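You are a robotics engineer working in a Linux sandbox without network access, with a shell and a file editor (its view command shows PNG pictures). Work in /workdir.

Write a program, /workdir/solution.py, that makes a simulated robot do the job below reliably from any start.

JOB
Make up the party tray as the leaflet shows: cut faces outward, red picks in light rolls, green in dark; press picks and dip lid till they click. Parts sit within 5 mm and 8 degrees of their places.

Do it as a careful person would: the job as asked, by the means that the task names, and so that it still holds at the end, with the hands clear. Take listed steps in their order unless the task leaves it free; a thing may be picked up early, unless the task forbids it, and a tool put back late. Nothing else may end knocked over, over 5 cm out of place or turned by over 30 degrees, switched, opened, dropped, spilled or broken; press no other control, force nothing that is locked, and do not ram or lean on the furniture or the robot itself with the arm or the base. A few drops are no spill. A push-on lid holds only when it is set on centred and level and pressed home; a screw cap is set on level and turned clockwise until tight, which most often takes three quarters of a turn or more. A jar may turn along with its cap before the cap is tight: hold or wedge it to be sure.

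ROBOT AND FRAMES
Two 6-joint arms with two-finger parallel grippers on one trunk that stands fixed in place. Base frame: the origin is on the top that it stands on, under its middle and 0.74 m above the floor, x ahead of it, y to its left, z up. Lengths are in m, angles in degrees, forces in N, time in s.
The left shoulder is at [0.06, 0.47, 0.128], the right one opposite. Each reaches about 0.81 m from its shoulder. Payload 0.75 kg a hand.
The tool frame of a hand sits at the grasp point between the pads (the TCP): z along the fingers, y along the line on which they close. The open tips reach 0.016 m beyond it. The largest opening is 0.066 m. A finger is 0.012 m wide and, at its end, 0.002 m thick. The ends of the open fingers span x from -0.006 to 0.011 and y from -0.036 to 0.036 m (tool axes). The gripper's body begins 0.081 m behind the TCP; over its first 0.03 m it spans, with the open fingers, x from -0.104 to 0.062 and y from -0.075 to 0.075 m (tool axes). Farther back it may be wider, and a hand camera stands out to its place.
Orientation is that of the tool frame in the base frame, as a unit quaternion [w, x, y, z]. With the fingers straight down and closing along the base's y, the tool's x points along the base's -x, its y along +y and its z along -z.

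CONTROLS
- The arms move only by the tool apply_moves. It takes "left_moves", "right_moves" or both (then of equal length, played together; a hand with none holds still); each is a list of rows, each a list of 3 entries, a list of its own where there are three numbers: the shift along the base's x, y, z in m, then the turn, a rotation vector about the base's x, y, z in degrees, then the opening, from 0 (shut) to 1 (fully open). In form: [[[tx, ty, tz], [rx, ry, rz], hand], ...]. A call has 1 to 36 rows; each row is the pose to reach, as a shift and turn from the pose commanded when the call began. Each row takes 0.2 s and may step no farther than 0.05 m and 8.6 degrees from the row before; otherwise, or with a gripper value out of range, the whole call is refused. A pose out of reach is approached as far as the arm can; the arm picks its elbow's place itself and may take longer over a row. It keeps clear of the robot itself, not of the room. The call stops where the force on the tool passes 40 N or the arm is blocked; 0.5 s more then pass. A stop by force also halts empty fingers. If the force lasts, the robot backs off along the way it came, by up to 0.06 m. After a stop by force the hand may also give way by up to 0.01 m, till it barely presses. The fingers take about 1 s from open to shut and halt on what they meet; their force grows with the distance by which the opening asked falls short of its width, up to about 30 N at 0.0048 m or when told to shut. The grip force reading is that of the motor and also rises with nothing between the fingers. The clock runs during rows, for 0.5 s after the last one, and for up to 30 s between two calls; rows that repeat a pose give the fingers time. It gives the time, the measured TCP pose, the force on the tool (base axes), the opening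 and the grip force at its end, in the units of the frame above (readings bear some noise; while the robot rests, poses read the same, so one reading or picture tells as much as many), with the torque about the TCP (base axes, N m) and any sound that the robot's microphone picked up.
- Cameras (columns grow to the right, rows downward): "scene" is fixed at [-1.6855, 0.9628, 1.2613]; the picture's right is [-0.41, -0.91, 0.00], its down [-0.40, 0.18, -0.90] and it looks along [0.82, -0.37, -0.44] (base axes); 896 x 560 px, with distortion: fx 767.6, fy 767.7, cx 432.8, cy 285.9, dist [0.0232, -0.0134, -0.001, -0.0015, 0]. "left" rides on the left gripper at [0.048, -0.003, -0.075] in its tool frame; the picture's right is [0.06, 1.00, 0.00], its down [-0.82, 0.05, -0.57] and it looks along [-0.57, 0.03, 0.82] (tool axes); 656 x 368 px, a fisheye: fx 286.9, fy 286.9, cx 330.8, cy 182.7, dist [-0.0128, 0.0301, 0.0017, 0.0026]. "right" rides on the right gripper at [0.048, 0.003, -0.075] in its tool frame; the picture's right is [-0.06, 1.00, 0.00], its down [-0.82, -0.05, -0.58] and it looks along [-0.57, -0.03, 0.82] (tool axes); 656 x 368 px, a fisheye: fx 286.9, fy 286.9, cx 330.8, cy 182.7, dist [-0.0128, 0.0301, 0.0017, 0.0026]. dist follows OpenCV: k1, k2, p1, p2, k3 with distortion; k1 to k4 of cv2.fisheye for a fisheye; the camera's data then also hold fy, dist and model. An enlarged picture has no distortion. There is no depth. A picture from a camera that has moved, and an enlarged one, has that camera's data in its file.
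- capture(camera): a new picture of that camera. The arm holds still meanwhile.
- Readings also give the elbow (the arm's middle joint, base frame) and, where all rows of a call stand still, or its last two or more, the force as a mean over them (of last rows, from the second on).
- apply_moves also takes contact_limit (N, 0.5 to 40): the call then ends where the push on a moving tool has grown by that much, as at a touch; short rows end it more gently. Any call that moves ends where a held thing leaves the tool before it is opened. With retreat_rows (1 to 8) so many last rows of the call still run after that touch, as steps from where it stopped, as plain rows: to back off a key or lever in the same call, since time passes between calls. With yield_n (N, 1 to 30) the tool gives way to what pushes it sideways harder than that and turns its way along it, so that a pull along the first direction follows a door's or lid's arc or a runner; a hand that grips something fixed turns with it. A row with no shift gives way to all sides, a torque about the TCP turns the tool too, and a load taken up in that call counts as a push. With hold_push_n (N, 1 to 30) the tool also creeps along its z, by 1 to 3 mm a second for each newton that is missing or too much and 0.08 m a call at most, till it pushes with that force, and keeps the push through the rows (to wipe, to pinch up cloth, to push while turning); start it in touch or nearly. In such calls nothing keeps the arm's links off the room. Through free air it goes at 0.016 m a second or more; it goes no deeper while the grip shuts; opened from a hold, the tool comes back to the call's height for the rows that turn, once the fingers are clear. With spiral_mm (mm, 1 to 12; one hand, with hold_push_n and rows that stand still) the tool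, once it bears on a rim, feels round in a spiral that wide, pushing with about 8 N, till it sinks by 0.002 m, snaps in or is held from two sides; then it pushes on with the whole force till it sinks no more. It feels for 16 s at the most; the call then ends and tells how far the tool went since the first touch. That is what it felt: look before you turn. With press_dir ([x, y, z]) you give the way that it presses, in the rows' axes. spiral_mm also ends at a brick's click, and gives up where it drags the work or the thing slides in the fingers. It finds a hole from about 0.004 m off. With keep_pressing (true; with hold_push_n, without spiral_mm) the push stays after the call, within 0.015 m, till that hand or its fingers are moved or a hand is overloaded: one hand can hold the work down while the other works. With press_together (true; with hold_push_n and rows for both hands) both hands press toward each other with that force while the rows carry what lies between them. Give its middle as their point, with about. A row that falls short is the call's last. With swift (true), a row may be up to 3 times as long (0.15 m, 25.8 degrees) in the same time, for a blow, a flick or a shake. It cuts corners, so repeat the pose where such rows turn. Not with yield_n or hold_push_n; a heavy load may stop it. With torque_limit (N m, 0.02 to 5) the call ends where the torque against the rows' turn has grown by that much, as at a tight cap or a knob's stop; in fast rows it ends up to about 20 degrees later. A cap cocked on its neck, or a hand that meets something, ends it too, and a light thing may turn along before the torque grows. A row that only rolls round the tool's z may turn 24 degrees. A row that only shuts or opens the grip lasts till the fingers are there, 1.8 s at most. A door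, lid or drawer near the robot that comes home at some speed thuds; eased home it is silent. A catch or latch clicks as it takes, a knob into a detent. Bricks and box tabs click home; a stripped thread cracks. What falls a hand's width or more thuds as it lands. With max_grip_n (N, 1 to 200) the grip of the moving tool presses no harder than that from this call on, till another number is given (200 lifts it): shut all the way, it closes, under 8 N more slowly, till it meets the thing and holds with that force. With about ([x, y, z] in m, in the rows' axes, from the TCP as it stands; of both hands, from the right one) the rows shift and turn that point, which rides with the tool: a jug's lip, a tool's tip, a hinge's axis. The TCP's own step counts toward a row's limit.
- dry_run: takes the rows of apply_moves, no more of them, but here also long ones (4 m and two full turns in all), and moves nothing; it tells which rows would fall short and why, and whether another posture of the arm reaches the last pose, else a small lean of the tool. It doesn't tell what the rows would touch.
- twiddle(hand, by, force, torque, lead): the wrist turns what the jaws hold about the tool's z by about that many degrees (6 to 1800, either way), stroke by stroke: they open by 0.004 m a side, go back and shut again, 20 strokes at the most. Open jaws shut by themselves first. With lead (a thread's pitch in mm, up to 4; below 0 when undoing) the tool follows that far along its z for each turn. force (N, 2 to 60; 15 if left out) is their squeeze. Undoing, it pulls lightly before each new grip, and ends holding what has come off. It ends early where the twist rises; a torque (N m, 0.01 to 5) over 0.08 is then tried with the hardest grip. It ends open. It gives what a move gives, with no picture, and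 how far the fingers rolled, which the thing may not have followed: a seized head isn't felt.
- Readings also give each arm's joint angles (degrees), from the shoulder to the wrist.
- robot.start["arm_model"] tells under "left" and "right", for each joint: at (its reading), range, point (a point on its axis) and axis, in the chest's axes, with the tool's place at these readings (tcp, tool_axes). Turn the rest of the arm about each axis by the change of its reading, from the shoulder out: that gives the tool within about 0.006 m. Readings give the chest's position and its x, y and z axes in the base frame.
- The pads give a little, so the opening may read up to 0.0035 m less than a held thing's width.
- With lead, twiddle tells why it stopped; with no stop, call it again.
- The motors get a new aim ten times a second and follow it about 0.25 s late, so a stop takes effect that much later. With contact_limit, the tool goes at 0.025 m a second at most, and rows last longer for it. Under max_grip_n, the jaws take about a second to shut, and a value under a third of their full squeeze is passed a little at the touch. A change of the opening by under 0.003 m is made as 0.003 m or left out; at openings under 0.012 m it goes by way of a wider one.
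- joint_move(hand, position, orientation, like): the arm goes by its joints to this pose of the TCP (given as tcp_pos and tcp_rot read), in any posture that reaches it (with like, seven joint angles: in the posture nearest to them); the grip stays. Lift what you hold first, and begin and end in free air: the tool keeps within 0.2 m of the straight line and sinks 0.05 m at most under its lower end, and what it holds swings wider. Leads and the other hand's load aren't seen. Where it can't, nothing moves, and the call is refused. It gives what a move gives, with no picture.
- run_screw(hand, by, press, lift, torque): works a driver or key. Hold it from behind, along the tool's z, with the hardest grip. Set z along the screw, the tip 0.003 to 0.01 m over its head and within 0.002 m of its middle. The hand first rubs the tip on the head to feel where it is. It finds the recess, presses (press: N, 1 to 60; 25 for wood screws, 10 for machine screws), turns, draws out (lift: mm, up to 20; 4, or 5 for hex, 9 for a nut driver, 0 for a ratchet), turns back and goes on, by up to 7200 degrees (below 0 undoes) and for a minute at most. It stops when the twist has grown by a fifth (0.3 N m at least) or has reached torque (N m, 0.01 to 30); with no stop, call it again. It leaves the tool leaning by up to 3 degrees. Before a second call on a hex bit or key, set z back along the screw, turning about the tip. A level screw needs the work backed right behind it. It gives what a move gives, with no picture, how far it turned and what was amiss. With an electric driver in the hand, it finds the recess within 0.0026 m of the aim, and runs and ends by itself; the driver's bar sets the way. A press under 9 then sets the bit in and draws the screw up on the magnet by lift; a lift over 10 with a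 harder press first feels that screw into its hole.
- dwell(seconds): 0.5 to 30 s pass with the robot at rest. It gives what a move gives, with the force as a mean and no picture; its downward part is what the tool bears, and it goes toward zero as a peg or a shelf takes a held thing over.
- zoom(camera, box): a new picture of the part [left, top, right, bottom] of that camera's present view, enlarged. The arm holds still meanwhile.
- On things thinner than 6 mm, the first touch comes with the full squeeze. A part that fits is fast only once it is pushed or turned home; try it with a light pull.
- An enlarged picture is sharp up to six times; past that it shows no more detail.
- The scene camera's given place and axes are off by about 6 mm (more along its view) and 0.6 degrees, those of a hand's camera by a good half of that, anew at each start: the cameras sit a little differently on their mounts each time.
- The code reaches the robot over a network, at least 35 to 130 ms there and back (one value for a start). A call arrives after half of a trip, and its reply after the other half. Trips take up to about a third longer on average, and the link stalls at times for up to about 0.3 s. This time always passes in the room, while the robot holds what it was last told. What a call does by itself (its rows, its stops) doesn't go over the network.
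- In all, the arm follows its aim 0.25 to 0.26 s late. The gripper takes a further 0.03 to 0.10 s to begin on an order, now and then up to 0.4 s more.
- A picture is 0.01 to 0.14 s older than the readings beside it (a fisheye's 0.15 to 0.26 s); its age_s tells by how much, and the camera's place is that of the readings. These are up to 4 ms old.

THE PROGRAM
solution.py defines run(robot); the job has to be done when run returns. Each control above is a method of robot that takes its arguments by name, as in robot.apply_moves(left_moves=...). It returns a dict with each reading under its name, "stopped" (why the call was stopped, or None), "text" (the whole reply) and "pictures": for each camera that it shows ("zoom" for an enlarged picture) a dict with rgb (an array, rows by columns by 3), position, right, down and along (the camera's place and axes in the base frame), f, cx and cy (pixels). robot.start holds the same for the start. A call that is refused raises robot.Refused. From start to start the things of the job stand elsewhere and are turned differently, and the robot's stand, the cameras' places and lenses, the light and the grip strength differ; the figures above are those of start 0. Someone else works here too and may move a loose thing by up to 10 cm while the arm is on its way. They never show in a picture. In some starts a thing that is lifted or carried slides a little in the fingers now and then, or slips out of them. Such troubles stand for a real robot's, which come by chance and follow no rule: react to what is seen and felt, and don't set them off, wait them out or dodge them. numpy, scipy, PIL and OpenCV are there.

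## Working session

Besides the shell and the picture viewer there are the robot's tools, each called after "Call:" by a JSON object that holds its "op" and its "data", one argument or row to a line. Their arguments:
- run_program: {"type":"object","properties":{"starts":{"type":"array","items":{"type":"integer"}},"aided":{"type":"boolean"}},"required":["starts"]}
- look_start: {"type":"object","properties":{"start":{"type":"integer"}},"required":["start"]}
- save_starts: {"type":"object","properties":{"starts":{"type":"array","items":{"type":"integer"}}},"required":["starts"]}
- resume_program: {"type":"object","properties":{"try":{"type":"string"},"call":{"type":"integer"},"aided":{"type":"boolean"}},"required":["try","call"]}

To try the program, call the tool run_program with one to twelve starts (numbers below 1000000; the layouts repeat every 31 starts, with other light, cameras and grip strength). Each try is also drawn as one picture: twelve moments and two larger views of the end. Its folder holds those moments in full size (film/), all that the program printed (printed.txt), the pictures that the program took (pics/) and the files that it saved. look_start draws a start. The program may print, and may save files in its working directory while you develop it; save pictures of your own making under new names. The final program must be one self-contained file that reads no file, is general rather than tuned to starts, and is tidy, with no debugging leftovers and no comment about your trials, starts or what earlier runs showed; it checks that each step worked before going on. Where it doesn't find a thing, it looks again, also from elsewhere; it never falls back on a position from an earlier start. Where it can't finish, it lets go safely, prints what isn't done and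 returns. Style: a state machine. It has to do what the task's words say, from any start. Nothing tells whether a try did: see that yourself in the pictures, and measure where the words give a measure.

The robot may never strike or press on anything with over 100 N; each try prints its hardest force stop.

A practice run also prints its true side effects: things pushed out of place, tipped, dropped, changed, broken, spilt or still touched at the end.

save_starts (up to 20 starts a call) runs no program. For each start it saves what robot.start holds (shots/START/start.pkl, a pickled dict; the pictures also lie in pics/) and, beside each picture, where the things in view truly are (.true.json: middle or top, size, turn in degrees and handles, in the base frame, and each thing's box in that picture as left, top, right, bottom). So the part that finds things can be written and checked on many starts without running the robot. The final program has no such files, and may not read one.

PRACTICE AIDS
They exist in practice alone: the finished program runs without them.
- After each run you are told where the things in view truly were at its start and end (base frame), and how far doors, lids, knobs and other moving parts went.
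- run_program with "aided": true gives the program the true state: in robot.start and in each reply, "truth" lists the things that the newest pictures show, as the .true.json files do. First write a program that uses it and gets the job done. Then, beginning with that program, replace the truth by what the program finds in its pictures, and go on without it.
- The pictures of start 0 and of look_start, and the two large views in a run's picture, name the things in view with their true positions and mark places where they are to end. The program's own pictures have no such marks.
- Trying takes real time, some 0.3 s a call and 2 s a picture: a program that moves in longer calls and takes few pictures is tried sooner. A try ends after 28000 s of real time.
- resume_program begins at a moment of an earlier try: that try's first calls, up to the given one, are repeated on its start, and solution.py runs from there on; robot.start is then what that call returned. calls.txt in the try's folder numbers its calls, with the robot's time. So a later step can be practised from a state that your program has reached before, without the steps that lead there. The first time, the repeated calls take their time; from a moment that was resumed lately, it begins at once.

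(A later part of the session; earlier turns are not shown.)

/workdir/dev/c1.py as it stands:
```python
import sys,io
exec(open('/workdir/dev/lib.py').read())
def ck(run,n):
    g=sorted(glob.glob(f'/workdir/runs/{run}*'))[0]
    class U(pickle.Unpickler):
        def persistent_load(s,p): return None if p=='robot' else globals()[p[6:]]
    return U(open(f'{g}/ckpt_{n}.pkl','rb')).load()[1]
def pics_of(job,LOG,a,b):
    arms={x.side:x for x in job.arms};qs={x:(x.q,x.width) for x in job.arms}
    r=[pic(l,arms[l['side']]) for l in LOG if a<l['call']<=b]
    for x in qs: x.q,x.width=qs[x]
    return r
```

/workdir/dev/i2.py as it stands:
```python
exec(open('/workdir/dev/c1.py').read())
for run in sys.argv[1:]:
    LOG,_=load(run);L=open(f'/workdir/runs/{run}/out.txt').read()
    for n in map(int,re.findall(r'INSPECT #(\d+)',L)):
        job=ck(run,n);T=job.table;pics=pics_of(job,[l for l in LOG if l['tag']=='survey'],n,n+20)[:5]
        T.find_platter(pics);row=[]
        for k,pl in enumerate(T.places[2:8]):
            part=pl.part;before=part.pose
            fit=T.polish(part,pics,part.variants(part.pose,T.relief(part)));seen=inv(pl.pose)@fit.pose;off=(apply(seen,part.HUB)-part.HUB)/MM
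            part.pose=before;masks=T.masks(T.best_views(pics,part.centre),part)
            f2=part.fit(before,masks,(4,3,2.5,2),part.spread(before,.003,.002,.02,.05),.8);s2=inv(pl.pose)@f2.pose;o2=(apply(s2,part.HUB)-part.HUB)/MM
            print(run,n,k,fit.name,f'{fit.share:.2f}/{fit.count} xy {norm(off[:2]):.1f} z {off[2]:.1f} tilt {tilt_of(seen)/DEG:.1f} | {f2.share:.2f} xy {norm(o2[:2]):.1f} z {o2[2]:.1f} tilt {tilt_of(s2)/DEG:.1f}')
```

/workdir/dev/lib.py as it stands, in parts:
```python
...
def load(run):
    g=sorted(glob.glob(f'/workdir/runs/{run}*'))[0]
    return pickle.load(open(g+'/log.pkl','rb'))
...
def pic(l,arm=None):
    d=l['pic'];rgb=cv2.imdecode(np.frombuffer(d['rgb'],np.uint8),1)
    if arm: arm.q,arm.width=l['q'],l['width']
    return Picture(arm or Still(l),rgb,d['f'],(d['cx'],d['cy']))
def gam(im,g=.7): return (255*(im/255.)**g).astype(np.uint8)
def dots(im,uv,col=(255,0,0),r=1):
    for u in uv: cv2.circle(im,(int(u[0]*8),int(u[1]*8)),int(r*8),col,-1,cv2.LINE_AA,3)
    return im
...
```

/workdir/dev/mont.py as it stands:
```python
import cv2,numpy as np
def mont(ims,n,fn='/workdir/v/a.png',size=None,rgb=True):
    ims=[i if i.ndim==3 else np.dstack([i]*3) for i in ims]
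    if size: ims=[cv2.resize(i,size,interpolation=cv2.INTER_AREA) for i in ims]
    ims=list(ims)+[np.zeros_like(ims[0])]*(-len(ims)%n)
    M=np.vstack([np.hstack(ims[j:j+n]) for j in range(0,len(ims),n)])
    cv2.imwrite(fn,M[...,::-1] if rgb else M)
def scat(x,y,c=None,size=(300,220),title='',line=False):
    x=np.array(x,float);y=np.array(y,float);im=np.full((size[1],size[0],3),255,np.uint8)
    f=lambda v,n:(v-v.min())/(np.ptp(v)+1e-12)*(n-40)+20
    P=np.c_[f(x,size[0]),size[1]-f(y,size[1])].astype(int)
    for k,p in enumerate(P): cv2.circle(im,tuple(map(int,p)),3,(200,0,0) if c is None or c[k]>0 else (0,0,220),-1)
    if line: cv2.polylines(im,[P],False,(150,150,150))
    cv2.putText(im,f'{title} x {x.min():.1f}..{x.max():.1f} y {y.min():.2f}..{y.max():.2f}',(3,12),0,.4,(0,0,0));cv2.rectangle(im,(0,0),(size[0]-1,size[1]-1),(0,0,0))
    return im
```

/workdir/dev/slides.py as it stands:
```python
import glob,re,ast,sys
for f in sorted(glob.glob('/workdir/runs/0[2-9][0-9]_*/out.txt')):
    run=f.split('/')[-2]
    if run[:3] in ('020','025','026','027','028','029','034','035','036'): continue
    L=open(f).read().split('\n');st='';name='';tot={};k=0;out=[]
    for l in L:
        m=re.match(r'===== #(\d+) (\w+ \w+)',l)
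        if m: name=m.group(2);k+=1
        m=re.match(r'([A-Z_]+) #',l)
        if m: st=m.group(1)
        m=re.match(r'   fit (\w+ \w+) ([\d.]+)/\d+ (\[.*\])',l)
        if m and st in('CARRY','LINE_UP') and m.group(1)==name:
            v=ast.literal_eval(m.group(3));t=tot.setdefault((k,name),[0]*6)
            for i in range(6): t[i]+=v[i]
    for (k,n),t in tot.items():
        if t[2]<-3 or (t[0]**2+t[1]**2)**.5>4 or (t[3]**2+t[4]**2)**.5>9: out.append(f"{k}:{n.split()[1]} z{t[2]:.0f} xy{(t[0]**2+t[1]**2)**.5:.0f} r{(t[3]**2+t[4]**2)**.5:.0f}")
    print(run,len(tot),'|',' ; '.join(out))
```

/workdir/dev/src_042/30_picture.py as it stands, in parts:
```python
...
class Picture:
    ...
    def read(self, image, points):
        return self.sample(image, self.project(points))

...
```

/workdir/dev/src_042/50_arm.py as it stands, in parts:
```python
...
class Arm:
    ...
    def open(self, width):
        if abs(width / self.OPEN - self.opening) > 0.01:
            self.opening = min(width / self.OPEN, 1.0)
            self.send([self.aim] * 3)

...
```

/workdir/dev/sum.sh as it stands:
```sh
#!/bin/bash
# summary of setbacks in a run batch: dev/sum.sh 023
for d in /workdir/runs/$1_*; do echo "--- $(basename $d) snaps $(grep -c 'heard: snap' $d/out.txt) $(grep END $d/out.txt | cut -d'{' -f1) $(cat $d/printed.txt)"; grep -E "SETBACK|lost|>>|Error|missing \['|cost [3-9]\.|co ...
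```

Call:
{"op": "run_program", "data": {
  "starts": [67,68,70,73,74]
}}

```text
start 67: the program ran to its end; ended at 951 s after 466 calls; force stops 0; side effects: none; picture: runs/043_start67/film.png
truly, at the start (base frame, m): party platter middle [0.39, -0.01, 0.008], turned -90.0 degrees; ham hoagie portion middle [0.437, 0.224, 0.038], turned -37.0 degrees; turkey hoagie portion middle [0.446, 0.496, 0.033], turned -70.0 degrees; ham hoagie portion middle [0.478, 0.379, 0.038], turned 158.0 degrees; turkey hoagie portion middle [0.193, 0.259, 0.038], turned -177.0 degrees; ham hoagie portion middle [0.262, 0.49, 0.032], turned 96.0 degrees; turkey hoagie portion middle [0.277, 0.319, 0.038], turned 0.0 degrees; honey mustard dip middle [0.57, -0.352, 0.02], turned 75.0 degrees; bead pick middle [0.471, -0.225, 0.046], turned -88.0 degrees; bead pick middle [0.473, -0.267, 0.046], turned -88.0 degrees; bead pick middle [0.476, -0.351, 0.046], turned -88.0 degrees; bead pick middle [0.475, -0.309, 0.046], turned -88.0 degrees; bead pick middle [0.478, -0.393, 0.046], turned -88.0 degrees; bead pick middle [0.48, -0.435, 0.046], turned -88.0 degrees; dip lid middle [0.276, -0.442, 0.015], turned -69.0 degrees; cutting board middle [0.36, -0.334, 0.016], turned -88.0 degrees
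truly, at the end (base frame, m): party platter middle [0.39, -0.01, 0.008], turned -90.0 degrees; ham hoagie portion middle [0.302, -0.009, 0.032], turned 90.0 degrees; turkey hoagie portion middle [0.348, -0.087, 0.032], turned 150.0 degrees; ham hoagie portion middle [0.435, 0.064, 0.032], turned 150.0 degrees; turkey hoagie portion middle [0.48, -0.011, 0.032], turned 90.0 degrees; ham hoagie portion middle [0.436, -0.083, 0.032], turned -150.0 degrees; turkey hoagie portion middle [0.346, 0.065, 0.032], turned -150.0 degrees; honey mustard dip middle [0.39, -0.009, 0.024], turned -177.0 degrees; bead pick middle [0.302, -0.009, 0.066], turned 154.0 degrees; bead pick middle [0.346, 0.065, 0.066], turned -68.0 degrees; bead pick middle [0.436, -0.083, 0.066], turned 128.0 degrees; bead pick middle [0.48, -0.011, 0.066], turned -37.0 degrees; bead pick middle [0.435, 0.064, 0.066], turned -107.0 degrees; bead pick middle [0.348, -0.087, 0.066], turned 113.0 degrees; dip lid middle [0.39, -0.009, 0.042], turned -100.0 degrees; cutting board middle [0.343, 0.326, 0.005], turned -88.0 degrees

start 68: the program ran to its end; ended at 997 s after 488 calls; force stops 0; side effects: none; picture: runs/043_start68/film.png
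truly, at the start (base frame, m): party platter middle [0.368, 0.037, 0.008], turned -95.0 degrees; ham hoagie portion middle [0.257, 0.487, 0.038], turned -99.0 degrees; turkey hoagie portion middle [0.497, 0.513, 0.034], turned 1.0 degrees; ham hoagie portion middle [0.438, 0.372, 0.038], turned -112.0 degrees; turkey hoagie portion middle [0.133, 0.252, 0.028], turned -120.0 degrees; ham hoagie portion middle [0.298, 0.263, 0.038], turned 90.0 degrees; turkey hoagie portion middle [0.247, 0.371, 0.038], turned 136.0 degrees; honey mustard dip middle [0.2, -0.249, 0.03], turned 105.0 degrees; bead pick middle [0.466, -0.178, 0.046], turned -86.0 degrees; bead pick middle [0.469, -0.22, 0.046], turned -86.0 degrees; bead pick middle [0.474, -0.304, 0.046], turned -86.0 degrees; dip lid middle [0.646, -0.248, 0.005], turned 61.0 degrees; cutting board middle [0.358, -0.289, 0.016], turned -86.0 degrees; cutting board middle [0.339, 0.364, 0.005], turned -95.0 degrees; leaflet middle [0.651, 0.051, 0.133], turned -89.0 degrees
truly, at the end (base frame, m): party platter middle [0.369, 0.037, 0.008], turned -95.0 degrees; ham hoagie portion middle [0.406, -0.044, 0.032], turned -155.0 degrees; turkey hoagie portion middle [0.456, 0.029, 0.032], turned -94.0 degrees; ham hoagie portion middle [0.42, 0.108, 0.032], turned 145.0 degrees; turkey hoagie portion middle [0.33, 0.115, 0.032], turned 26.0 degrees; ham hoagie portion middle [0.28, 0.043, 0.032], turned -95.0 degrees; turkey hoagie portion middle [0.32, -0.034, 0.032], turned -35.0 degrees; honey mustard dip middle [0.369, 0.039, 0.024], turned 3.0 degrees; bead pick middle [0.28, 0.043, 0.066], turned 160.0 degrees; bead pick middle [0.33, 0.115, 0.066], turned -20.0 degrees; bead pick middle [0.42, 0.108, 0.066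], turned -69.0 degrees; bead pick middle [0.456, 0.029, 0.066], turned -91.0 degrees; bead pick middle [0.406, -0.044, 0.066], turned -43.0 degrees; bead pick middle [0.32, -0.034, 0.066], turned 38.0 degrees; dip lid middle [0.369, 0.039, 0.042], turned 145.0 degrees; cutting board middle [0.339, 0.364, 0.005], turned -95.0 degrees

start 70: the program ran to its end; ended at 1066 s after 517 calls; force stops 0; side effects: none; picture: runs/043_start70/film.png
truly, at the start (base frame, m): party platter middle [0.382, 0.003, 0.008], turned -94.0 degrees; ham hoagie portion middle [0.264, 0.287, 0.038], turned -101.0 degrees; turkey hoagie portion middle [0.494, 0.489, 0.033], turned 96.0 degrees; ham hoagie portion middle [0.396, 0.418, 0.038], turned 22.0 degrees; turkey hoagie portion middle [0.579, 0.269, 0.028], turned 148.0 degrees; ham hoagie portion middle [0.161, 0.306, 0.034], turned 20.0 degrees; turkey hoagie portion middle [0.366, 0.209, 0.038], turned 105.0 degrees; honey mustard dip middle [0.311, -0.497, 0.023], turned 14.0 degrees; bead pick middle [0.471, -0.208, 0.046], turned -90.0 degrees; bead pick middle [0.471, -0.25, 0.046], turned -90.0 degrees; bead pick middle [0.472, -0.334, 0.046], turned -90.0 degrees; bead pick middle [0.472, -0.292, 0.046], turned -90.0 degrees; bead pick middle [0.472, -0.376, 0.046], turned -90.0 degrees; bead pick middle [0.472, -0.418, 0.046], turned -90.0 degrees; dip lid middle [0.403, -0.527, 0.005], turned -166.0 degrees; cutting board middle [0.341, 0.329, 0.005], turned -90.0 degrees
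truly, at the end (base frame, m): party platter middle [0.382, 0.003, 0.008], turned -94.0 degrees; ham hoagie portion middle [0.296, 0.01, 0.032], turned -94.0 degrees; turkey hoagie portion middle [0.333, -0.072, 0.032], turned -34.0 degrees; ham hoagie portion middle [0.433, 0.074, 0.032], turned -34.0 degrees; turkey hoagie portion middle [0.472, -0.004, 0.032], turned 86.0 degrees; ham hoagie portion middle [0.419, -0.077, 0.032], turned 26.0 degrees; turkey hoagie portion middle [0.346, 0.081, 0.032], turned 26.0 degrees; honey mustard dip middle [0.382, 0.004, 0.024], turned -144.0 degrees; bead pick middle [0.296, 0.01, 0.066], turned 179.0 degrees; bead pick middle [0.346, 0.081, 0.066], turned -25.0 degrees; bead pick middle [0.433, 0.074, 0.066], turned -75.0 degrees; bead pick middle [0.333, -0.072, 0.066], turned -163.0 degrees; bead pick middle [0.419, -0.077, 0.066], turned -97.0 degrees; bead pick middle [0.472, -0.004, 0.066], turned -34.0 degrees; dip lid middle [0.382, 0.004, 0.042], turned 57.0 degrees; cutting board middle [0.341, 0.329, 0.005], turned -90.0 degrees

start 73: the program ran to its end; ended at 887 s after 446 calls; force stops 0; side effects: none; picture: runs/043_start73/film.png
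truly, at the start (base frame, m): party platter middle [0.37, -0.013, 0.008], turned -90.0 degrees; ham hoagie portion middle [0.284, 0.4, 0.038], turned 97.0 degrees; turkey hoagie portion middle [0.173, 0.211, 0.028], turned -4.0 degrees; ham hoagie portion middle [0.467, 0.197, 0.038], turned -24.0 degrees; turkey hoagie portion middle [0.352, 0.193, 0.038], turned -69.0 degrees; ham hoagie portion middle [0.57, 0.351, 0.028], turned -14.0 degrees; turkey hoagie portion middle [0.545, 0.431, 0.032], turned 3.0 degrees; honey mustard dip middle [0.346, -0.42, 0.03], turned 153.0 degrees; bead pick middle [0.481, -0.266, 0.046], turned -99.0 degrees; bead pick middle [0.475, -0.307, 0.046], turned -99.0 degrees; bead pick middle [0.461, -0.39, 0.046], turned -99.0 degrees; bead pick middle [0.468, -0.349, 0.046], turned -99.0 degrees; bead pick middle [0.455, -0.432, 0.046], turned -99.0 degrees; bead pick middle [0.448, -0.473, 0.046], turned -99.0 degrees; dip lid middle [0.216, -0.227, 0.015], turned -65.0 degrees; cutting board middle [0.351, -0.35, 0.016], turned -99.0 degrees
truly, at the end (base frame, m): party platter middle [0.37, -0.013, 0.008], turned -90.0 degrees; ham hoagie portion middle [0.417, 0.062, 0.032], turned -30.0 degrees; turkey hoagie portion middle [0.324, -0.09, 0.032], turned -30.0 degrees; ham hoagie portion middle [0.282, -0.015, 0.032], turned -91.0 degrees; turkey hoagie portion middle [0.328, 0.062, 0.032], turned -150.0 degrees; ham hoagie portion middle [0.415, -0.09, 0.032], turned -151.0 degrees; turkey hoagie portion middle [0.459, -0.015, 0.032], turned -90.0 degrees; honey mustard dip middle [0.371, -0.012, 0.024], turned 108.0 degrees; bead pick middle [0.417, 0.062, 0.066], turned -111.0 degrees; bead pick middle [0.459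, -0.015, 0.066], turned -49.0 degrees; bead pick middle [0.282, -0.015, 0.066], turned -39.0 degrees; bead pick middle [0.328, 0.062, 0.066], turned -85.0 degrees; bead pick middle [0.415, -0.09, 0.066], turned 30.0 degrees; bead pick middle [0.324, -0.09, 0.066], turned -108.0 degrees; dip lid middle [0.371, -0.012, 0.042], turned 42.0 degrees; cutting board middle [0.351, -0.351, 0.016], turned -99.0 degrees

start 74: the program ran to its end; ended at 889 s after 425 calls; force stops 0; side effects: none; picture: runs/043_start74/film.png
truly, at the start (base frame, m): party platter middle [0.39, -0.01, 0.008], turned -90.0 degrees; ham hoagie portion middle [0.255, 0.418, 0.038], turned -151.0 degrees; turkey hoagie portion middle [0.521, 0.397, 0.035], turned 38.0 degrees; ham hoagie portion middle [0.34, 0.466, 0.035], turned -17.0 degrees; turkey hoagie portion middle [0.21, 0.322, 0.038], turned -154.0 degrees; ham hoagie portion middle [0.427, 0.356, 0.038], turned -149.0 degrees; turkey hoagie portion middle [0.391, 0.253, 0.038], turned -79.0 degrees; honey mustard dip middle [0.37, -0.271, 0.03], turned 139.0 degrees; bead pick middle [0.435, -0.219, 0.046], turned -85.0 degrees; bead pick middle [0.439, -0.261, 0.046], turned -85.0 degrees; bead pick middle [0.447, -0.345, 0.046], turned -85.0 degrees; bead pick middle [0.443, -0.303, 0.046], turned -85.0 degrees; bead pick middle [0.451, -0.387, 0.046], turned -85.0 degrees; dip lid middle [0.516, -0.381, 0.011], turned -48.0 degrees; cutting board middle [0.353, 0.312, 0.005], turned -84.0 degrees; cutting board middle [0.33, -0.334, 0.016], turned -85.0 degrees
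truly, at the end (base frame, m): party platter middle [0.39, -0.011, 0.008], turned -90.0 degrees; ham hoagie portion middle [0.435, 0.066, 0.032], turned 150.0 degrees; turkey hoagie portion middle [0.346, -0.088, 0.032], turned -30.0 degrees; ham hoagie portion middle [0.433, -0.088, 0.032], turned -150.0 degrees; turkey hoagie portion middle [0.479, -0.011, 0.032], turned -90.0 degrees; ham hoagie portion middle [0.304, -0.012, 0.032], turned 90.0 degrees; turkey hoagie portion middle [0.346, 0.065, 0.032], turned 29.0 degrees; honey mustard dip middle [0.391, -0.011, 0.024], turned -81.0 degrees; bead pick middle [0.304, -0.012, 0.066], turned 125.0 degrees; bead pick middle [0.346, -0.088, 0.066], turned -47.0 degrees; bead pick middle [0.433, -0.088, 0.066], turned 102.0 degrees; bead pick middle [0.346, 0.065, 0.066], turned -17.0 degrees; bead pick middle [0.435, 0.066, 0.066], turned -105.0 degrees; bead pick middle [0.479, -0.011, 0.066], turned -35.0 degrees; dip lid middle [0.391, -0.011, 0.042], turned 81.0 degrees; cutting board middle [0.33, -0.334, 0.016], turned -85.0 degrees
```

```bash
cd /workdir; bash dev/sum.sh 043 | grep -v "dry "; python3 dev/slides.py | grep "^04[23]"
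```

```text
--- 043_start67 snaps 7 END 466 951.4 994 536 MB  
--- 043_start68 snaps 7 END 488 997.0 1023 581 MB  
!!!!! SETBACK #246 the dark roll is not seen where it should be
--- 043_start70 snaps 7 END 517 1066.3 1093 561 MB  
!!!!! SETBACK #145 the light roll is not seen where it should be
--- 043_start73 snaps 7 END 446 886.8 910 558 MB  
--- 043_start74 snaps 7 END 425 888.6 922 553 MB  
042_start62 14 | 
042_start63 15 | 
042_start64 15 | 
042_start65 14 | 6:roll z-7 xy1 r3 ; 7:roll z-6 xy0 r3
042_start66 14 | 
043_start67 15 | 
043_start68 14 | 
043_start70 15 | 11:pick z-3 xy1 r1
043_start73 14 | 3:roll z-5 xy1 r1 ; 12:pick z-3 xy1 r3
043_start74 14 | 
```

Call:
{"op": "run_program", "data": {
  "starts": [75,76,77,78,79]
}}

```text
start 75: the program ran to its end; ended at 851 s after 424 calls; force stops 0; side effects: none; picture: runs/044_start75/film.png
truly, at the start (base frame, m): party platter middle [0.385, -0.008, 0.008], turned -88.0 degrees; ham hoagie portion middle [0.276, 0.301, 0.038], turned 122.0 degrees; turkey hoagie portion middle [0.447, 0.421, 0.038], turned 130.0 degrees; ham hoagie portion middle [0.389, 0.22, 0.038], turned -143.0 degrees; turkey hoagie portion middle [0.482, 0.256, 0.038], turned -47.0 degrees; ham hoagie portion middle [0.581, 0.291, 0.028], turned 3.0 degrees; turkey hoagie portion middle [0.298, 0.484, 0.034], turned 59.0 degrees; honey mustard dip middle [0.254, -0.489, 0.03], turned -110.0 degrees; bead pick middle [0.451, -0.23, 0.046], turned -83.0 degrees; bead pick middle [0.456, -0.272, 0.046], turned -83.0 degrees; bead pick middle [0.466, -0.355, 0.046], turned -83.0 degrees; bead pick middle [0.461, -0.314, 0.046], turned -83.0 degrees; bead pick middle [0.471, -0.397, 0.046], turned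 -83.0 degrees; bead pick middle [0.476, -0.439, 0.046], turned -83.0 degrees; dip lid middle [0.383, -0.467, 0.015], turned 142.0 degrees; cutting board middle [0.361, 0.327, 0.005], turned -86.0 degrees
truly, at the end (base frame, m): party platter middle [0.385, -0.008, 0.008], turned -88.0 degrees; ham hoagie portion middle [0.429, 0.068, 0.032], turned 152.0 degrees; turkey hoagie portion middle [0.341, 0.066, 0.032], turned -148.0 degrees; ham hoagie portion middle [0.298, -0.014, 0.032], turned 92.0 degrees; turkey hoagie portion middle [0.475, -0.006, 0.032], turned -88.0 degrees; ham hoagie portion middle [0.432, -0.085, 0.032], turned 32.0 degrees; turkey hoagie portion middle [0.344, -0.087, 0.032], turned -28.0 degrees; honey mustard dip middle [0.386, -0.008, 0.024], turned 62.0 degrees; bead pick middle [0.432, -0.085, 0.066], turned -51.0 degrees; bead pick middle [0.341, 0.066, 0.066], turned -92.0 degrees; bead pick middle [0.429, 0.068, 0.066], turned -92.0 degrees; bead pick middle [0.475, -0.006, 0.066], turned -31.0 degrees; bead pick middle [0.298, -0.014, 0.066], turned 8.0 degrees; bead pick middle [0.344, -0.087, 0.066], turned -81.0 degrees; dip lid middle [0.386, -0.008, 0.042], turned -125.0 degrees; cutting board middle [0.349, -0.347, 0.016], turned -83.0 degrees

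start 76: the program ran to its end; ended at 1131 s after 541 calls; force stops 0; side effects: none; picture: runs/044_start76/film.png
truly, at the start (base frame, m): party platter middle [0.39, -0.06, 0.008], turned -90.0 degrees; ham hoagie portion middle [0.388, 0.212, 0.038], turned 10.0 degrees; turkey hoagie portion middle [0.193, 0.06, 0.028], turned -82.0 degrees; ham hoagie portion middle [0.221, 0.42, 0.033], turned -79.0 degrees; turkey hoagie portion middle [0.28, 0.149, 0.038], turned 110.0 degrees; ham hoagie portion middle [0.559, 0.242, 0.028], turned 126.0 degrees; turkey hoagie portion middle [0.466, 0.138, 0.038], turned 98.0 degrees; honey mustard dip middle [0.362, -0.282, 0.03], turned 38.0 degrees; bead pick middle [0.486, -0.261, 0.046], turned -89.0 degrees; bead pick middle [0.487, -0.303, 0.046], turned -89.0 degrees; bead pick middle [0.489, -0.387, 0.046], turned -89.0 degrees; bead pick middle [0.488, -0.345, 0.046], turned -89.0 degrees; bead pick middle [0.49, -0.429, 0.046], turned -89.0 degrees; bead pick middle [0.49, -0.471, 0.046], turned -89.0 degrees; dip lid middle [0.468, -0.58, 0.005], turned 63.0 degrees; cutting board middle [0.362, 0.255, 0.005], turned -92.0 degrees
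truly, at the end (base frame, m): party platter middle [0.39, -0.06, 0.008], turned -90.0 degrees; ham hoagie portion middle [0.436, 0.014, 0.032], turned -30.0 degrees; turkey hoagie portion middle [0.348, -0.136, 0.032], turned 150.0 degrees; ham hoagie portion middle [0.433, -0.136, 0.032], turned -150.0 degrees; turkey hoagie portion middle [0.348, 0.016, 0.032], turned -150.0 degrees; ham hoagie portion middle [0.304, -0.058, 0.032], turned 90.0 degrees; turkey hoagie portion middle [0.48, -0.061, 0.032], turned 90.0 degrees; honey mustard dip middle [0.39, -0.061, 0.024], turned -172.0 degrees; bead pick middle [0.436, 0.014, 0.066], turned -108.0 degrees; bead pick middle [0.48, -0.061, 0.066], turned -38.0 degrees; bead pick middle [0.304, -0.058, 0.066], turned 119.0 degrees; bead pick middle [0.348, 0.016, 0.066], turned 127.0 degrees; bead pick middle [0.433, -0.136, 0.066], turned -80.0 degrees; bead pick middle [0.348, -0.136, 0.066], turned 20.0 degrees; dip lid middle [0.39, -0.061, 0.042], turned 102.0 degrees; cutting board middle [0.375, -0.368, 0.016], turned -89.0 degrees

start 77: the program ran to its end; ended at 1211 s after 568 calls; force stops 0; side effects: none; picture: runs/044_start77/film.png
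truly, at the start (base frame, m): party platter middle [0.353, -0.013, 0.008], turned -88.0 degrees; ham hoagie portion middle [0.192, 0.417, 0.038], turned -101.0 degrees; turkey hoagie portion middle [0.163, 0.204, 0.032], turned 157.0 degrees; ham hoagie portion middle [0.495, 0.219, 0.038], turned 9.0 degrees; turkey hoagie portion middle [0.366, 0.502, 0.033], turned 15.0 degrees; ham hoagie portion middle [0.159, 0.333, 0.034], turned -102.0 degrees; turkey hoagie portion middle [0.524, 0.432, 0.032], turned 1.0 degrees; honey mustard dip middle [0.252, -0.425, 0.03], turned 4.0 degrees; bead pick middle [0.491, -0.218, 0.046], turned -90.0 degrees; bead pick middle [0.491, -0.26, 0.046], turned -90.0 degrees; bead pick middle [0.49, -0.344, 0.046], turned -90.0 degrees; bead pick middle [0.49, -0.302, 0.046], turned -90.0 degrees; bead pick middle [0.49, -0.386, 0.046], turned -90.0 degrees; bead pick middle [0.489, -0.428, 0.046], turned -90.0 degrees; dip lid middle [0.457, -0.529, 0.005], turned -7.0 degrees; cutting board middle [0.375, -0.321, 0.016], turned -90.0 degrees
truly, at the end (base frame, m): party platter middle [0.353, -0.013, 0.008], turned -88.0 degrees; ham hoagie portion middle [0.398, -0.087, 0.032], turned -148.0 degrees; turkey hoagie portion middle [0.306, 0.061, 0.032], turned -148.0 degrees; ham hoagie portion middle [0.264, -0.018, 0.032], turned 91.0 degrees; turkey hoagie portion middle [0.441, -0.012, 0.032], turned -88.0 degrees; ham hoagie portion middle [0.395, 0.063, 0.032], turned -29.0 degrees; turkey hoagie portion middle [0.312, -0.091, 0.032], turned -28.0 degrees; honey mustard dip middle [0.354, -0.012, 0.024], turned -34.0 degrees; bead pick middle [0.395, 0.063, 0.066], turned -109.0 degrees; bead pick middle [0.441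, -0.012, 0.066], turned -10.0 degrees; bead pick middle [0.398, -0.087, 0.066], turned -119.0 degrees; bead pick middle [0.306, 0.061, 0.066], turned -48.0 degrees; bead pick middle [0.264, -0.018, 0.066], turned 132.0 degrees; bead pick middle [0.312, -0.091, 0.066], turned 82.0 degrees; dip lid middle [0.354, -0.012, 0.042], turned 6.0 degrees; cutting board middle [0.345, 0.333, 0.005], turned -85.0 degrees

start 78: the program ran to its end; ended at 1113 s after 514 calls; force stops 0; side effects: none; picture: runs/044_start78/film.png
truly, at the start (base frame, m): party platter middle [0.39, -0.06, 0.008], turned -90.0 degrees; ham hoagie portion middle [0.329, 0.447, 0.033], turned -68.0 degrees; turkey hoagie portion middle [0.475, 0.252, 0.038], turned 148.0 degrees; ham hoagie portion middle [0.357, 0.19, 0.038], turned 8.0 degrees; turkey hoagie portion middle [0.191, 0.143, 0.033], turned -83.0 degrees; ham hoagie portion middle [0.194, 0.258, 0.034], turned 86.0 degrees; turkey hoagie portion middle [0.439, 0.164, 0.038], turned 20.0 degrees; honey mustard dip middle [0.546, -0.378, 0.025], turned 124.0 degrees; bead pick middle [0.489, -0.319, 0.046], turned -96.0 degrees; bead pick middle [0.485, -0.361, 0.046], turned -96.0 degrees; bead pick middle [0.476, -0.444, 0.046], turned -96.0 degrees; bead pick middle [0.481, -0.402, 0.046], turned -96.0 degrees; bead pick middle [0.472, -0.486, 0.046], turned -96.0 degrees; bead pick middle [0.467, -0.528, 0.046], turned -96.0 degrees; dip lid middle [0.178, -0.193, 0.005], turned 172.0 degrees; cutting board middle [0.372, 0.281, 0.005], turned -88.0 degrees
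truly, at the end (base frame, m): party platter middle [0.39, -0.06, 0.008], turned -90.0 degrees; ham hoagie portion middle [0.435, 0.014, 0.032], turned -30.0 degrees; turkey hoagie portion middle [0.347, 0.017, 0.032], turned -150.0 degrees; ham hoagie portion middle [0.303, -0.06, 0.032], turned 90.0 degrees; turkey hoagie portion middle [0.346, -0.135, 0.032], turned -30.0 degrees; ham hoagie portion middle [0.436, -0.135, 0.032], turned -150.0 degrees; turkey hoagie portion middle [0.478, -0.062, 0.032], turned -90.0 degrees; honey mustard dip middle [0.39, -0.06, 0.024], turned -104.0 degrees; bead pick middle [0.435, 0.014, 0.066], turned -116.0 degrees; bead pick middle [0.478, -0.062, 0.066], turned -16.0 degrees; bead pick middle [0.436, -0.135, 0.066], turned 103.0 degrees; bead pick middle [0.346, -0.135, 0.066], turned -106.0 degrees; bead pick middle [0.303, -0.06, 0.066], turned -67.0 degrees; bead pick middle [0.347, 0.017, 0.066], turned -66.0 degrees; dip lid middle [0.39, -0.06, 0.042], turned 173.0 degrees; cutting board middle [0.364, -0.411, 0.016], turned -96.0 degrees

start 79: the program ran to its end; ended at 1111 s after 535 calls; force stops 0; side effects: none; picture: runs/044_start79/film.png
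truly, at the start (base frame, m): party platter middle [0.39, -0.01, 0.008], turned -90.0 degrees; ham hoagie portion middle [0.166, 0.232, 0.028], turned 48.0 degrees; turkey hoagie portion middle [0.421, 0.437, 0.038], turned -126.0 degrees; ham hoagie portion middle [0.507, 0.33, 0.038], turned -22.0 degrees; turkey hoagie portion middle [0.234, 0.434, 0.038], turned 82.0 degrees; ham hoagie portion middle [0.315, 0.348, 0.038], turned -24.0 degrees; turkey hoagie portion middle [0.549, 0.425, 0.033], turned 156.0 degrees; honey mustard dip middle [0.244, -0.354, 0.03], turned 121.0 degrees; bead pick middle [0.478, -0.22, 0.046], turned -90.0 degrees; bead pick middle [0.477, -0.346, 0.046], turned -90.0 degrees; bead pick middle [0.478, -0.304, 0.046], turned -90.0 degrees; bead pick middle [0.477, -0.388, 0.046], turned -90.0 degrees; bead pick middle [0.477, -0.43, 0.046], turned -90.0 degrees; dip lid middle [0.41, -0.529, 0.005], turned 29.0 degrees; cutting board middle [0.364, 0.31, 0.005], turned -88.0 degrees; cutting board middle [0.362, -0.323, 0.016], turned -90.0 degrees
truly, at the end (base frame, m): party platter middle [0.39, -0.01, 0.008], turned -90.0 degrees; ham hoagie portion middle [0.302, -0.009, 0.032], turned 90.0 degrees; turkey hoagie portion middle [0.348, 0.067, 0.032], turned -151.0 degrees; ham hoagie portion middle [0.433, 0.066, 0.032], turned -29.0 degrees; turkey hoagie portion middle [0.478, -0.01, 0.032], turned 90.0 degrees; ham hoagie portion middle [0.434, -0.086, 0.032], turned -150.0 degrees; turkey hoagie portion middle [0.348, -0.087, 0.032], turned 150.0 degrees; honey mustard dip middle [0.39, -0.01, 0.024], turned 31.0 degrees; bead pick middle [0.433, 0.066, 0.066], turned -133.0 degrees; bead pick middle [0.478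, -0.01, 0.066], turned -75.0 degrees; bead pick middle [0.434, -0.086, 0.066], turned 137.0 degrees; bead pick middle [0.348, 0.067, 0.066], turned -52.0 degrees; bead pick middle [0.302, -0.009, 0.066], turned 63.0 degrees; bead pick middle [0.348, -0.087, 0.066], turned 108.0 degrees; dip lid middle [0.39, -0.01, 0.042], turned -99.0 degrees; cutting board middle [0.362, -0.324, 0.016], turned -90.0 degrees
```

```bash
cd /workdir; bash dev/sum.sh 044 | grep -v "dry "; cp -r src dev/src_044; grep -h -B1 "SETBACK" runs/04[34]_*/out.txt | cut -c1-120
```

```text
--- 044_start75 snaps 7 END 424 850.8 913 577 MB  
--- 044_start76 snaps 7 END 541 1130.7 1173 579 MB  
      >> 172 left hand out of reach, approached as far as the arm can: row 6 (row 6: the arm would meet the robot's body; short by 0.005 m and 0.0 degrees)
!!!!! SETBACK #172 the left arm stopped: out of reach
===== #207 light roll left at [0.219, 0.421, 0.032] tilt 22 grip 0 lean -35 cost 3.4 place [0.15, -0.1, 0.0]
===== #209 light roll left at [0.219, 0.421, 0.032] tilt 22 grip 0 lean 35 cost 3.4 place [0.21, -0.16, 0.0]
===== #320 dark roll left at [0.463, 0.136, 0.039] tilt 1 grip 0 lean 35 cost 3.0 place 5
--- 044_start77 snaps 7 END 568 1210.6 1231 568 MB  
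      >> 47 heard: thud
      >> 47 stopped in row 6 (right hand): the held thing left the tool; the commanded pose is now the measured one
!!!!! SETBACK #47 the right arm stopped: stopped in row 6 (right hand): the held thing left the tool; the commanded pose is now the measured one
===== #198 light roll left at [0.204, 0.416, 0.039] tilt 1 grip 0 lean 15 cost 3.0 place [0.15, 0.0, 0.0]
===== #199 light roll left at [0.204, 0.416, 0.039] tilt 1 grip 0 lean 0 cost 3.2 place [0.15, 0.0, 0.0]
===== #200 light roll left at [0.204, 0.416, 0.039] tilt 1 grip 0 lean 0 cost 3.2 place [0.15, 0.0, 0.0]
===== #201 light roll left at [0.204, 0.416, 0.039] tilt 1 grip 0 lean -20 cost 3.2 place [0.15, 0.0, 0.0]
===== #202 light roll left at [0.204, 0.416, 0.039] tilt 1 grip 0 lean 10 cost 3.3 place [0.15, 0.0, 0.0]
===== #203 light roll left at [0.204, 0.416, 0.039] tilt 1 grip 0 lean -10 cost 3.3 place [0.15, 0.0, 0.0]
===== #204 light roll left at [0.204, 0.416, 0.039] tilt 1 grip 0 lean -10 cost 3.3 place [0.15, 0.0, 0.0]
===== #205 light roll left at [0.204, 0.416, 0.039] tilt 1 grip 0 lean 25 cost 3.5 place [0.15, 0.0, 0.0]
===== #206 light roll left at [0.204, 0.416, 0.039] tilt 1 grip 0 lean 20 cost 3.7 place [0.15, 0.0, 0.0]
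===== #207 light roll left at [0.204, 0.416, 0.039] tilt 1 grip 0 lean -20 cost 3.7 place [0.15, 0.0, 0.0]
===== #208 light roll left at [0.204, 0.416, 0.039] tilt 1 grip 0 lean -30 cost 3.8 place [0.15, 0.0, 0.0]
===== #209 light roll left at [0.204, 0.416, 0.039] tilt 1 grip 2 lean 0 cost 4.0 place [0.15, 0.0, 0.0]
!!!!! SETBACK #325 the dark roll is not seen where it should be
--- 044_start78 snaps 7 END 514 1113.2 1153 560 MB  
!!!!! SETBACK #138 the light roll is not seen where it should be
--- 044_start79 snaps 7 END 535 1111.1 1153 583 MB  
!!!!! SETBACK #292 the red pick is not seen where it should be
!!!!! SETBACK #491 a dark roll is not in its place
   fit dark roll 0.10/9 [-3.0, -1.2, -0.4, 12.1, -2.5, 0.6] FAILED
!!!!! SETBACK #246 the dark roll is not seen where it should be
--
   fit light roll 0.18/18 [5.4, 6.8, -5.8, -0.1, -0.3, -2.2] FAILED
!!!!! SETBACK #145 the light roll is not seen where it should be
--
      >> 172 left hand out of reach, approached as far as the arm can: row 6 (row 6: the arm would meet the robot's body
!!!!! SETBACK #172 the left arm stopped: out of reach
--
      >> 47 stopped in row 6 (right hand): the held thing left the tool; the commanded pose is now the measured one
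!!!!! SETBACK #47 the right arm stopped: stopped in row 6 (right hand): the held thing left the tool; the commanded pose
--
   fit dark roll 0.21/21 [4.8, 6.7, -0.1, -1.7, -2.5, -8.7] FAILED
!!!!! SETBACK #325 the dark roll is not seen where it should be
--
   fit light roll 0.08/8 [-1.3, -0.3, 0.2, -4.2, 9.5, -3.8] FAILED
!!!!! SETBACK #138 the light roll is not seen where it should be
--
   fit red pick 0.43/41 [0.4, 0.7, 0.6, 0.0, -0.0, 0.0] FAILED
!!!!! SETBACK #292 the red pick is not seen where it should be
--
INSPECT #481 t973
!!!!! SETBACK #491 a dark roll is not in its place
```

```bash
cd /workdir && sed -n 1,40p runs/044_start77/out.txt | cut -c1-150; grep -A9 "^## 4[5-8] " runs/044_start77/texts.txt | cut -c1-140 | grep -v torque; grep -B4 -A3 "SETBACK #292" runs/044_start79/out.txt | cut -c1-120; grep "fit .* pick" runs/044_start79/out.txt | awk '{printf "%s ",$4}'; python3 dev/i2.py 044_start79 | grep " 481 "; python3 - <<'E'
exec(open('/workdir/dev/lib.py').read())
LOG,_=load('044_start79');ims=[]
for l in [l for l in LOG if l['tag']=='approach' and l['call']>=285][:4]:
    p=pic(l);im=gam(p.rgb).copy();u=np.mean(l['marks']+l['marks2'],0);k=3
    im=cv2.warpAffine(im,np.array([[k,0,190-k*u[0]],[0,k,190-k*u[1]]]),(380,380),flags=cv2.INTER_CUBIC)
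    for key,col in(('marks',(255,0,255)),('marks2',(0,255,255))): dots(im,(np.array(l[key]).reshape(-1,2)-u)*k+190,col,1.5)
    ims.append(im)
mont(ims,4)
E
```

```text
CALIBRATE #0 t0
SURVEY #36 t87
   platter [364.7, -14.1, 0.0, -0.0, 0.1, 1.6] missing []
===== #36 dip cup right at [0.263, -0.425, 0.032] tilt 1 grip 0 lean 0 cost 0.0 place 0
APPROACH #36 t87
   fit dip cup 0.95/95 [-0.8, -0.2, -1.5, -0.0, 0.2, 0.0] 
   trim 0 [-0.7, -0.4, 0.5, 0.0, 0.4, 0.2]
   fit dip cup 1.00/100 [-0.0, -0.2, 0.5, -0.5, 0.0, -0.0] 
   fit dip cup 0.97/194 [-0.0, 0.0, -0.1, 0.1, -0.0, -0.0] 
GRASP #41 t124
   trim 1 [-0.6, -0.1, 0.4, 0.1, -0.0, 0.1]
   width 0.0508
CARRY #45 t133
      >> 47 heard: thud
      >> 47 stopped in row 6 (right hand): the held thing left the tool; the commanded pose is now the measured one
!!!!! SETBACK #47 the right arm stopped: stopped in row 6 (right hand): the held thing left the tool; the commanded pose is now the measured one
RECOVER #47 t138
SURVEY #48 t139
   platter [364.6, -14.4, -0.1, 0.0, 0.0, 1.6] missing []
===== #81 dip cup right at [0.286, -0.393, 0.032] tilt 1 grip 0 lean 0 cost 0.0 place 0
APPROACH #81 t216
   fit dip cup 0.97/97 [-0.1, 0.1, -0.8, 0.1, -0.3, -0.0] 
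   trim 0 [-0.3, 0.1, -0.2, 0.0, -0.1, -0.1]
   fit dip cup 0.97/97 [-0.2, -0.2, 0.1, 0.0, 0.6, 0.0] 
   fit dip cup 0.97/194 [0.0, 0.1, -0.1, 0.1, -0.1, -0.0] 
GRASP #88 t245
   trim 1 [-0.1, -0.4, -0.5, -0.1, -0.0, -0.1]
   width 0.051
CARRY #92 t254
   fit platter 0.91/148 [0.4, 0.5, 0.6, -0.0, -0.0, -0.0] 
   fit dip cup 1.00/78 [0.4, 0.2, 0.8, 0.0, -0.7, 0.0] 
LINE_UP #96 t263
   trim 0 [-0.5, 0.4, 0.1, 0.1, 0.2, -0.3]
   fit platter 0.95/103 [-0.7, -0.2, 0.2, 0.0, 0.0, 0.0] 
   fit dip cup 1.00/78 [-0.0, -0.1, -0.3, -0.0, -0.1, 0.0] 
SET_DOWN #102 t277
   land 1 [1.0, 0.3, -0.6, 0.1, -0.0, -0.0] [2.1, 3.9, 6.5] False
CHECK #104 t281
   fit platter 0.96/160 [0.2, -0.0, -0.3, 0.0, 0.0, -0.0] 
   fit dip cup 1.00/100 [-0.2, 0.3, 0.0, 0.2, -0.3, -0.0] 
## 45 apply_moves {'right_moves': (7, [0.0036, 0.0003, 0.0275], 0.0)}
clock: 132.9
right_tcp_pos: [0.2527, -0.4267, 0.0773]
right_force: [0.9, 0.2, -4.6]
right_gripper_width: 0.0508
right_finger_force: 6.5
## 46 apply_moves {'right_moves': (7, [-0.0024, -0.0013, 0.0603], 0.0)}
clock: 135.3
right_tcp_pos: [0.2528, -0.4278, 0.1358]
right_force: [0.4, -1.0, -4.8]
right_gripper_width: 0.0504
right_finger_force: 6.7
## 47 apply_moves {'right_moves': (22, [0.0982, 0.4053, 0.0123], 0.0)}
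clock: 137.8
right_tcp_pos: [0.3218, -0.3664, 0.1699]
right_force: [-1.5, -0.5, -0.3]
right_gripper_width: 0.0265
right_finger_force: 0.0
heard: thud
stopped in row 6 (right hand): the held thing left the tool; the commanded pose is now the measured one
## 48 apply_moves {'right_moves': (3, [0.0, 0.0, 0.0], 0.61)}
clock: 139.2
right_tcp_pos: [0.3218, -0.3664, 0.17]
right_force: [-2.8, -0.9, -0.7]
right_mean force: [-1.21, -0.56, -0.72]
right_gripper_width: 0.0405
right_finger_force: 0.0
## 49 apply_moves {'right_moves': (24, [-0.0916, 0.2496, -0.0104], 0.61)}
clock: 144.7
   fit red pick 0.65/31 [-5.5, 0.7, -3.1, 0.0, -0.0, 0.0] 
   fit platter 0.93/100 [-0.5, -0.1, -0.2, -0.1, -0.0, 0.1] 
   fit light roll 0.86/78 [0.1, -0.2, 0.6, 0.1, 0.0, 0.1] 
   fit red pick 0.43/41 [0.4, 0.7, 0.6, 0.0, -0.0, 0.0] FAILED
!!!!! SETBACK #292 the red pick is not seen where it should be
RECOVER #292 t603
SURVEY #292 t603
   platter [392.2, -6.5, -0.4, -0.1, -0.4, 0.4] missing []
1.00/48 0.94/47 0.97/95 0.88/36 0.86/36 0.65/31 0.43/41 0.96/45 0.88/46 0.96/95 0.89/39 0.88/38 0.94/45 0.98/49 1.00/51 0.98/100 0.97/59 1.00/61 0.90/46 0.98/47 0.96/47 0.97/95 0.87/41 0.90/43 0.94/48 0.79/44 0.77/43 0.93/106 0.97/56 0.98/59 0.89/50 0.94/50 0.91/50 0.91/99 1.00/60 0.98/58 0.90/53 0.96/52 044_start79 481 0 light roll 0.89/299 xy 1.2 z 0.4 tilt 2.7 | 0.85 xy 1.4 z 0.4 tilt 0.6
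044_start79 481 1 light roll 0.82/173 xy 1.0 z 2.5 tilt 3.8 | 0.84 xy 0.4 z 0.9 tilt 0.1
044_start79 481 2 light roll 0.94/177 xy 0.5 z 0.2 tilt 0.2 | 0.91 xy 0.8 z 0.7 tilt 0.2
044_start79 481 3 dark roll 0.91/252 xy 0.7 z 1.0 tilt 1.5 | 0.92 xy 0.8 z 0.8 tilt 0.7
044_start79 481 4 dark roll 0.80/213 xy 3.3 z -1.3 tilt 0.4 | 0.81 xy 2.9 z -1.0 tilt 0.5
044_start79 481 5 dark roll 0.76/258 xy 1.9 z 0.7 tilt 12.1 | 0.85 xy 2.1 z 0.9 tilt 0.4
```

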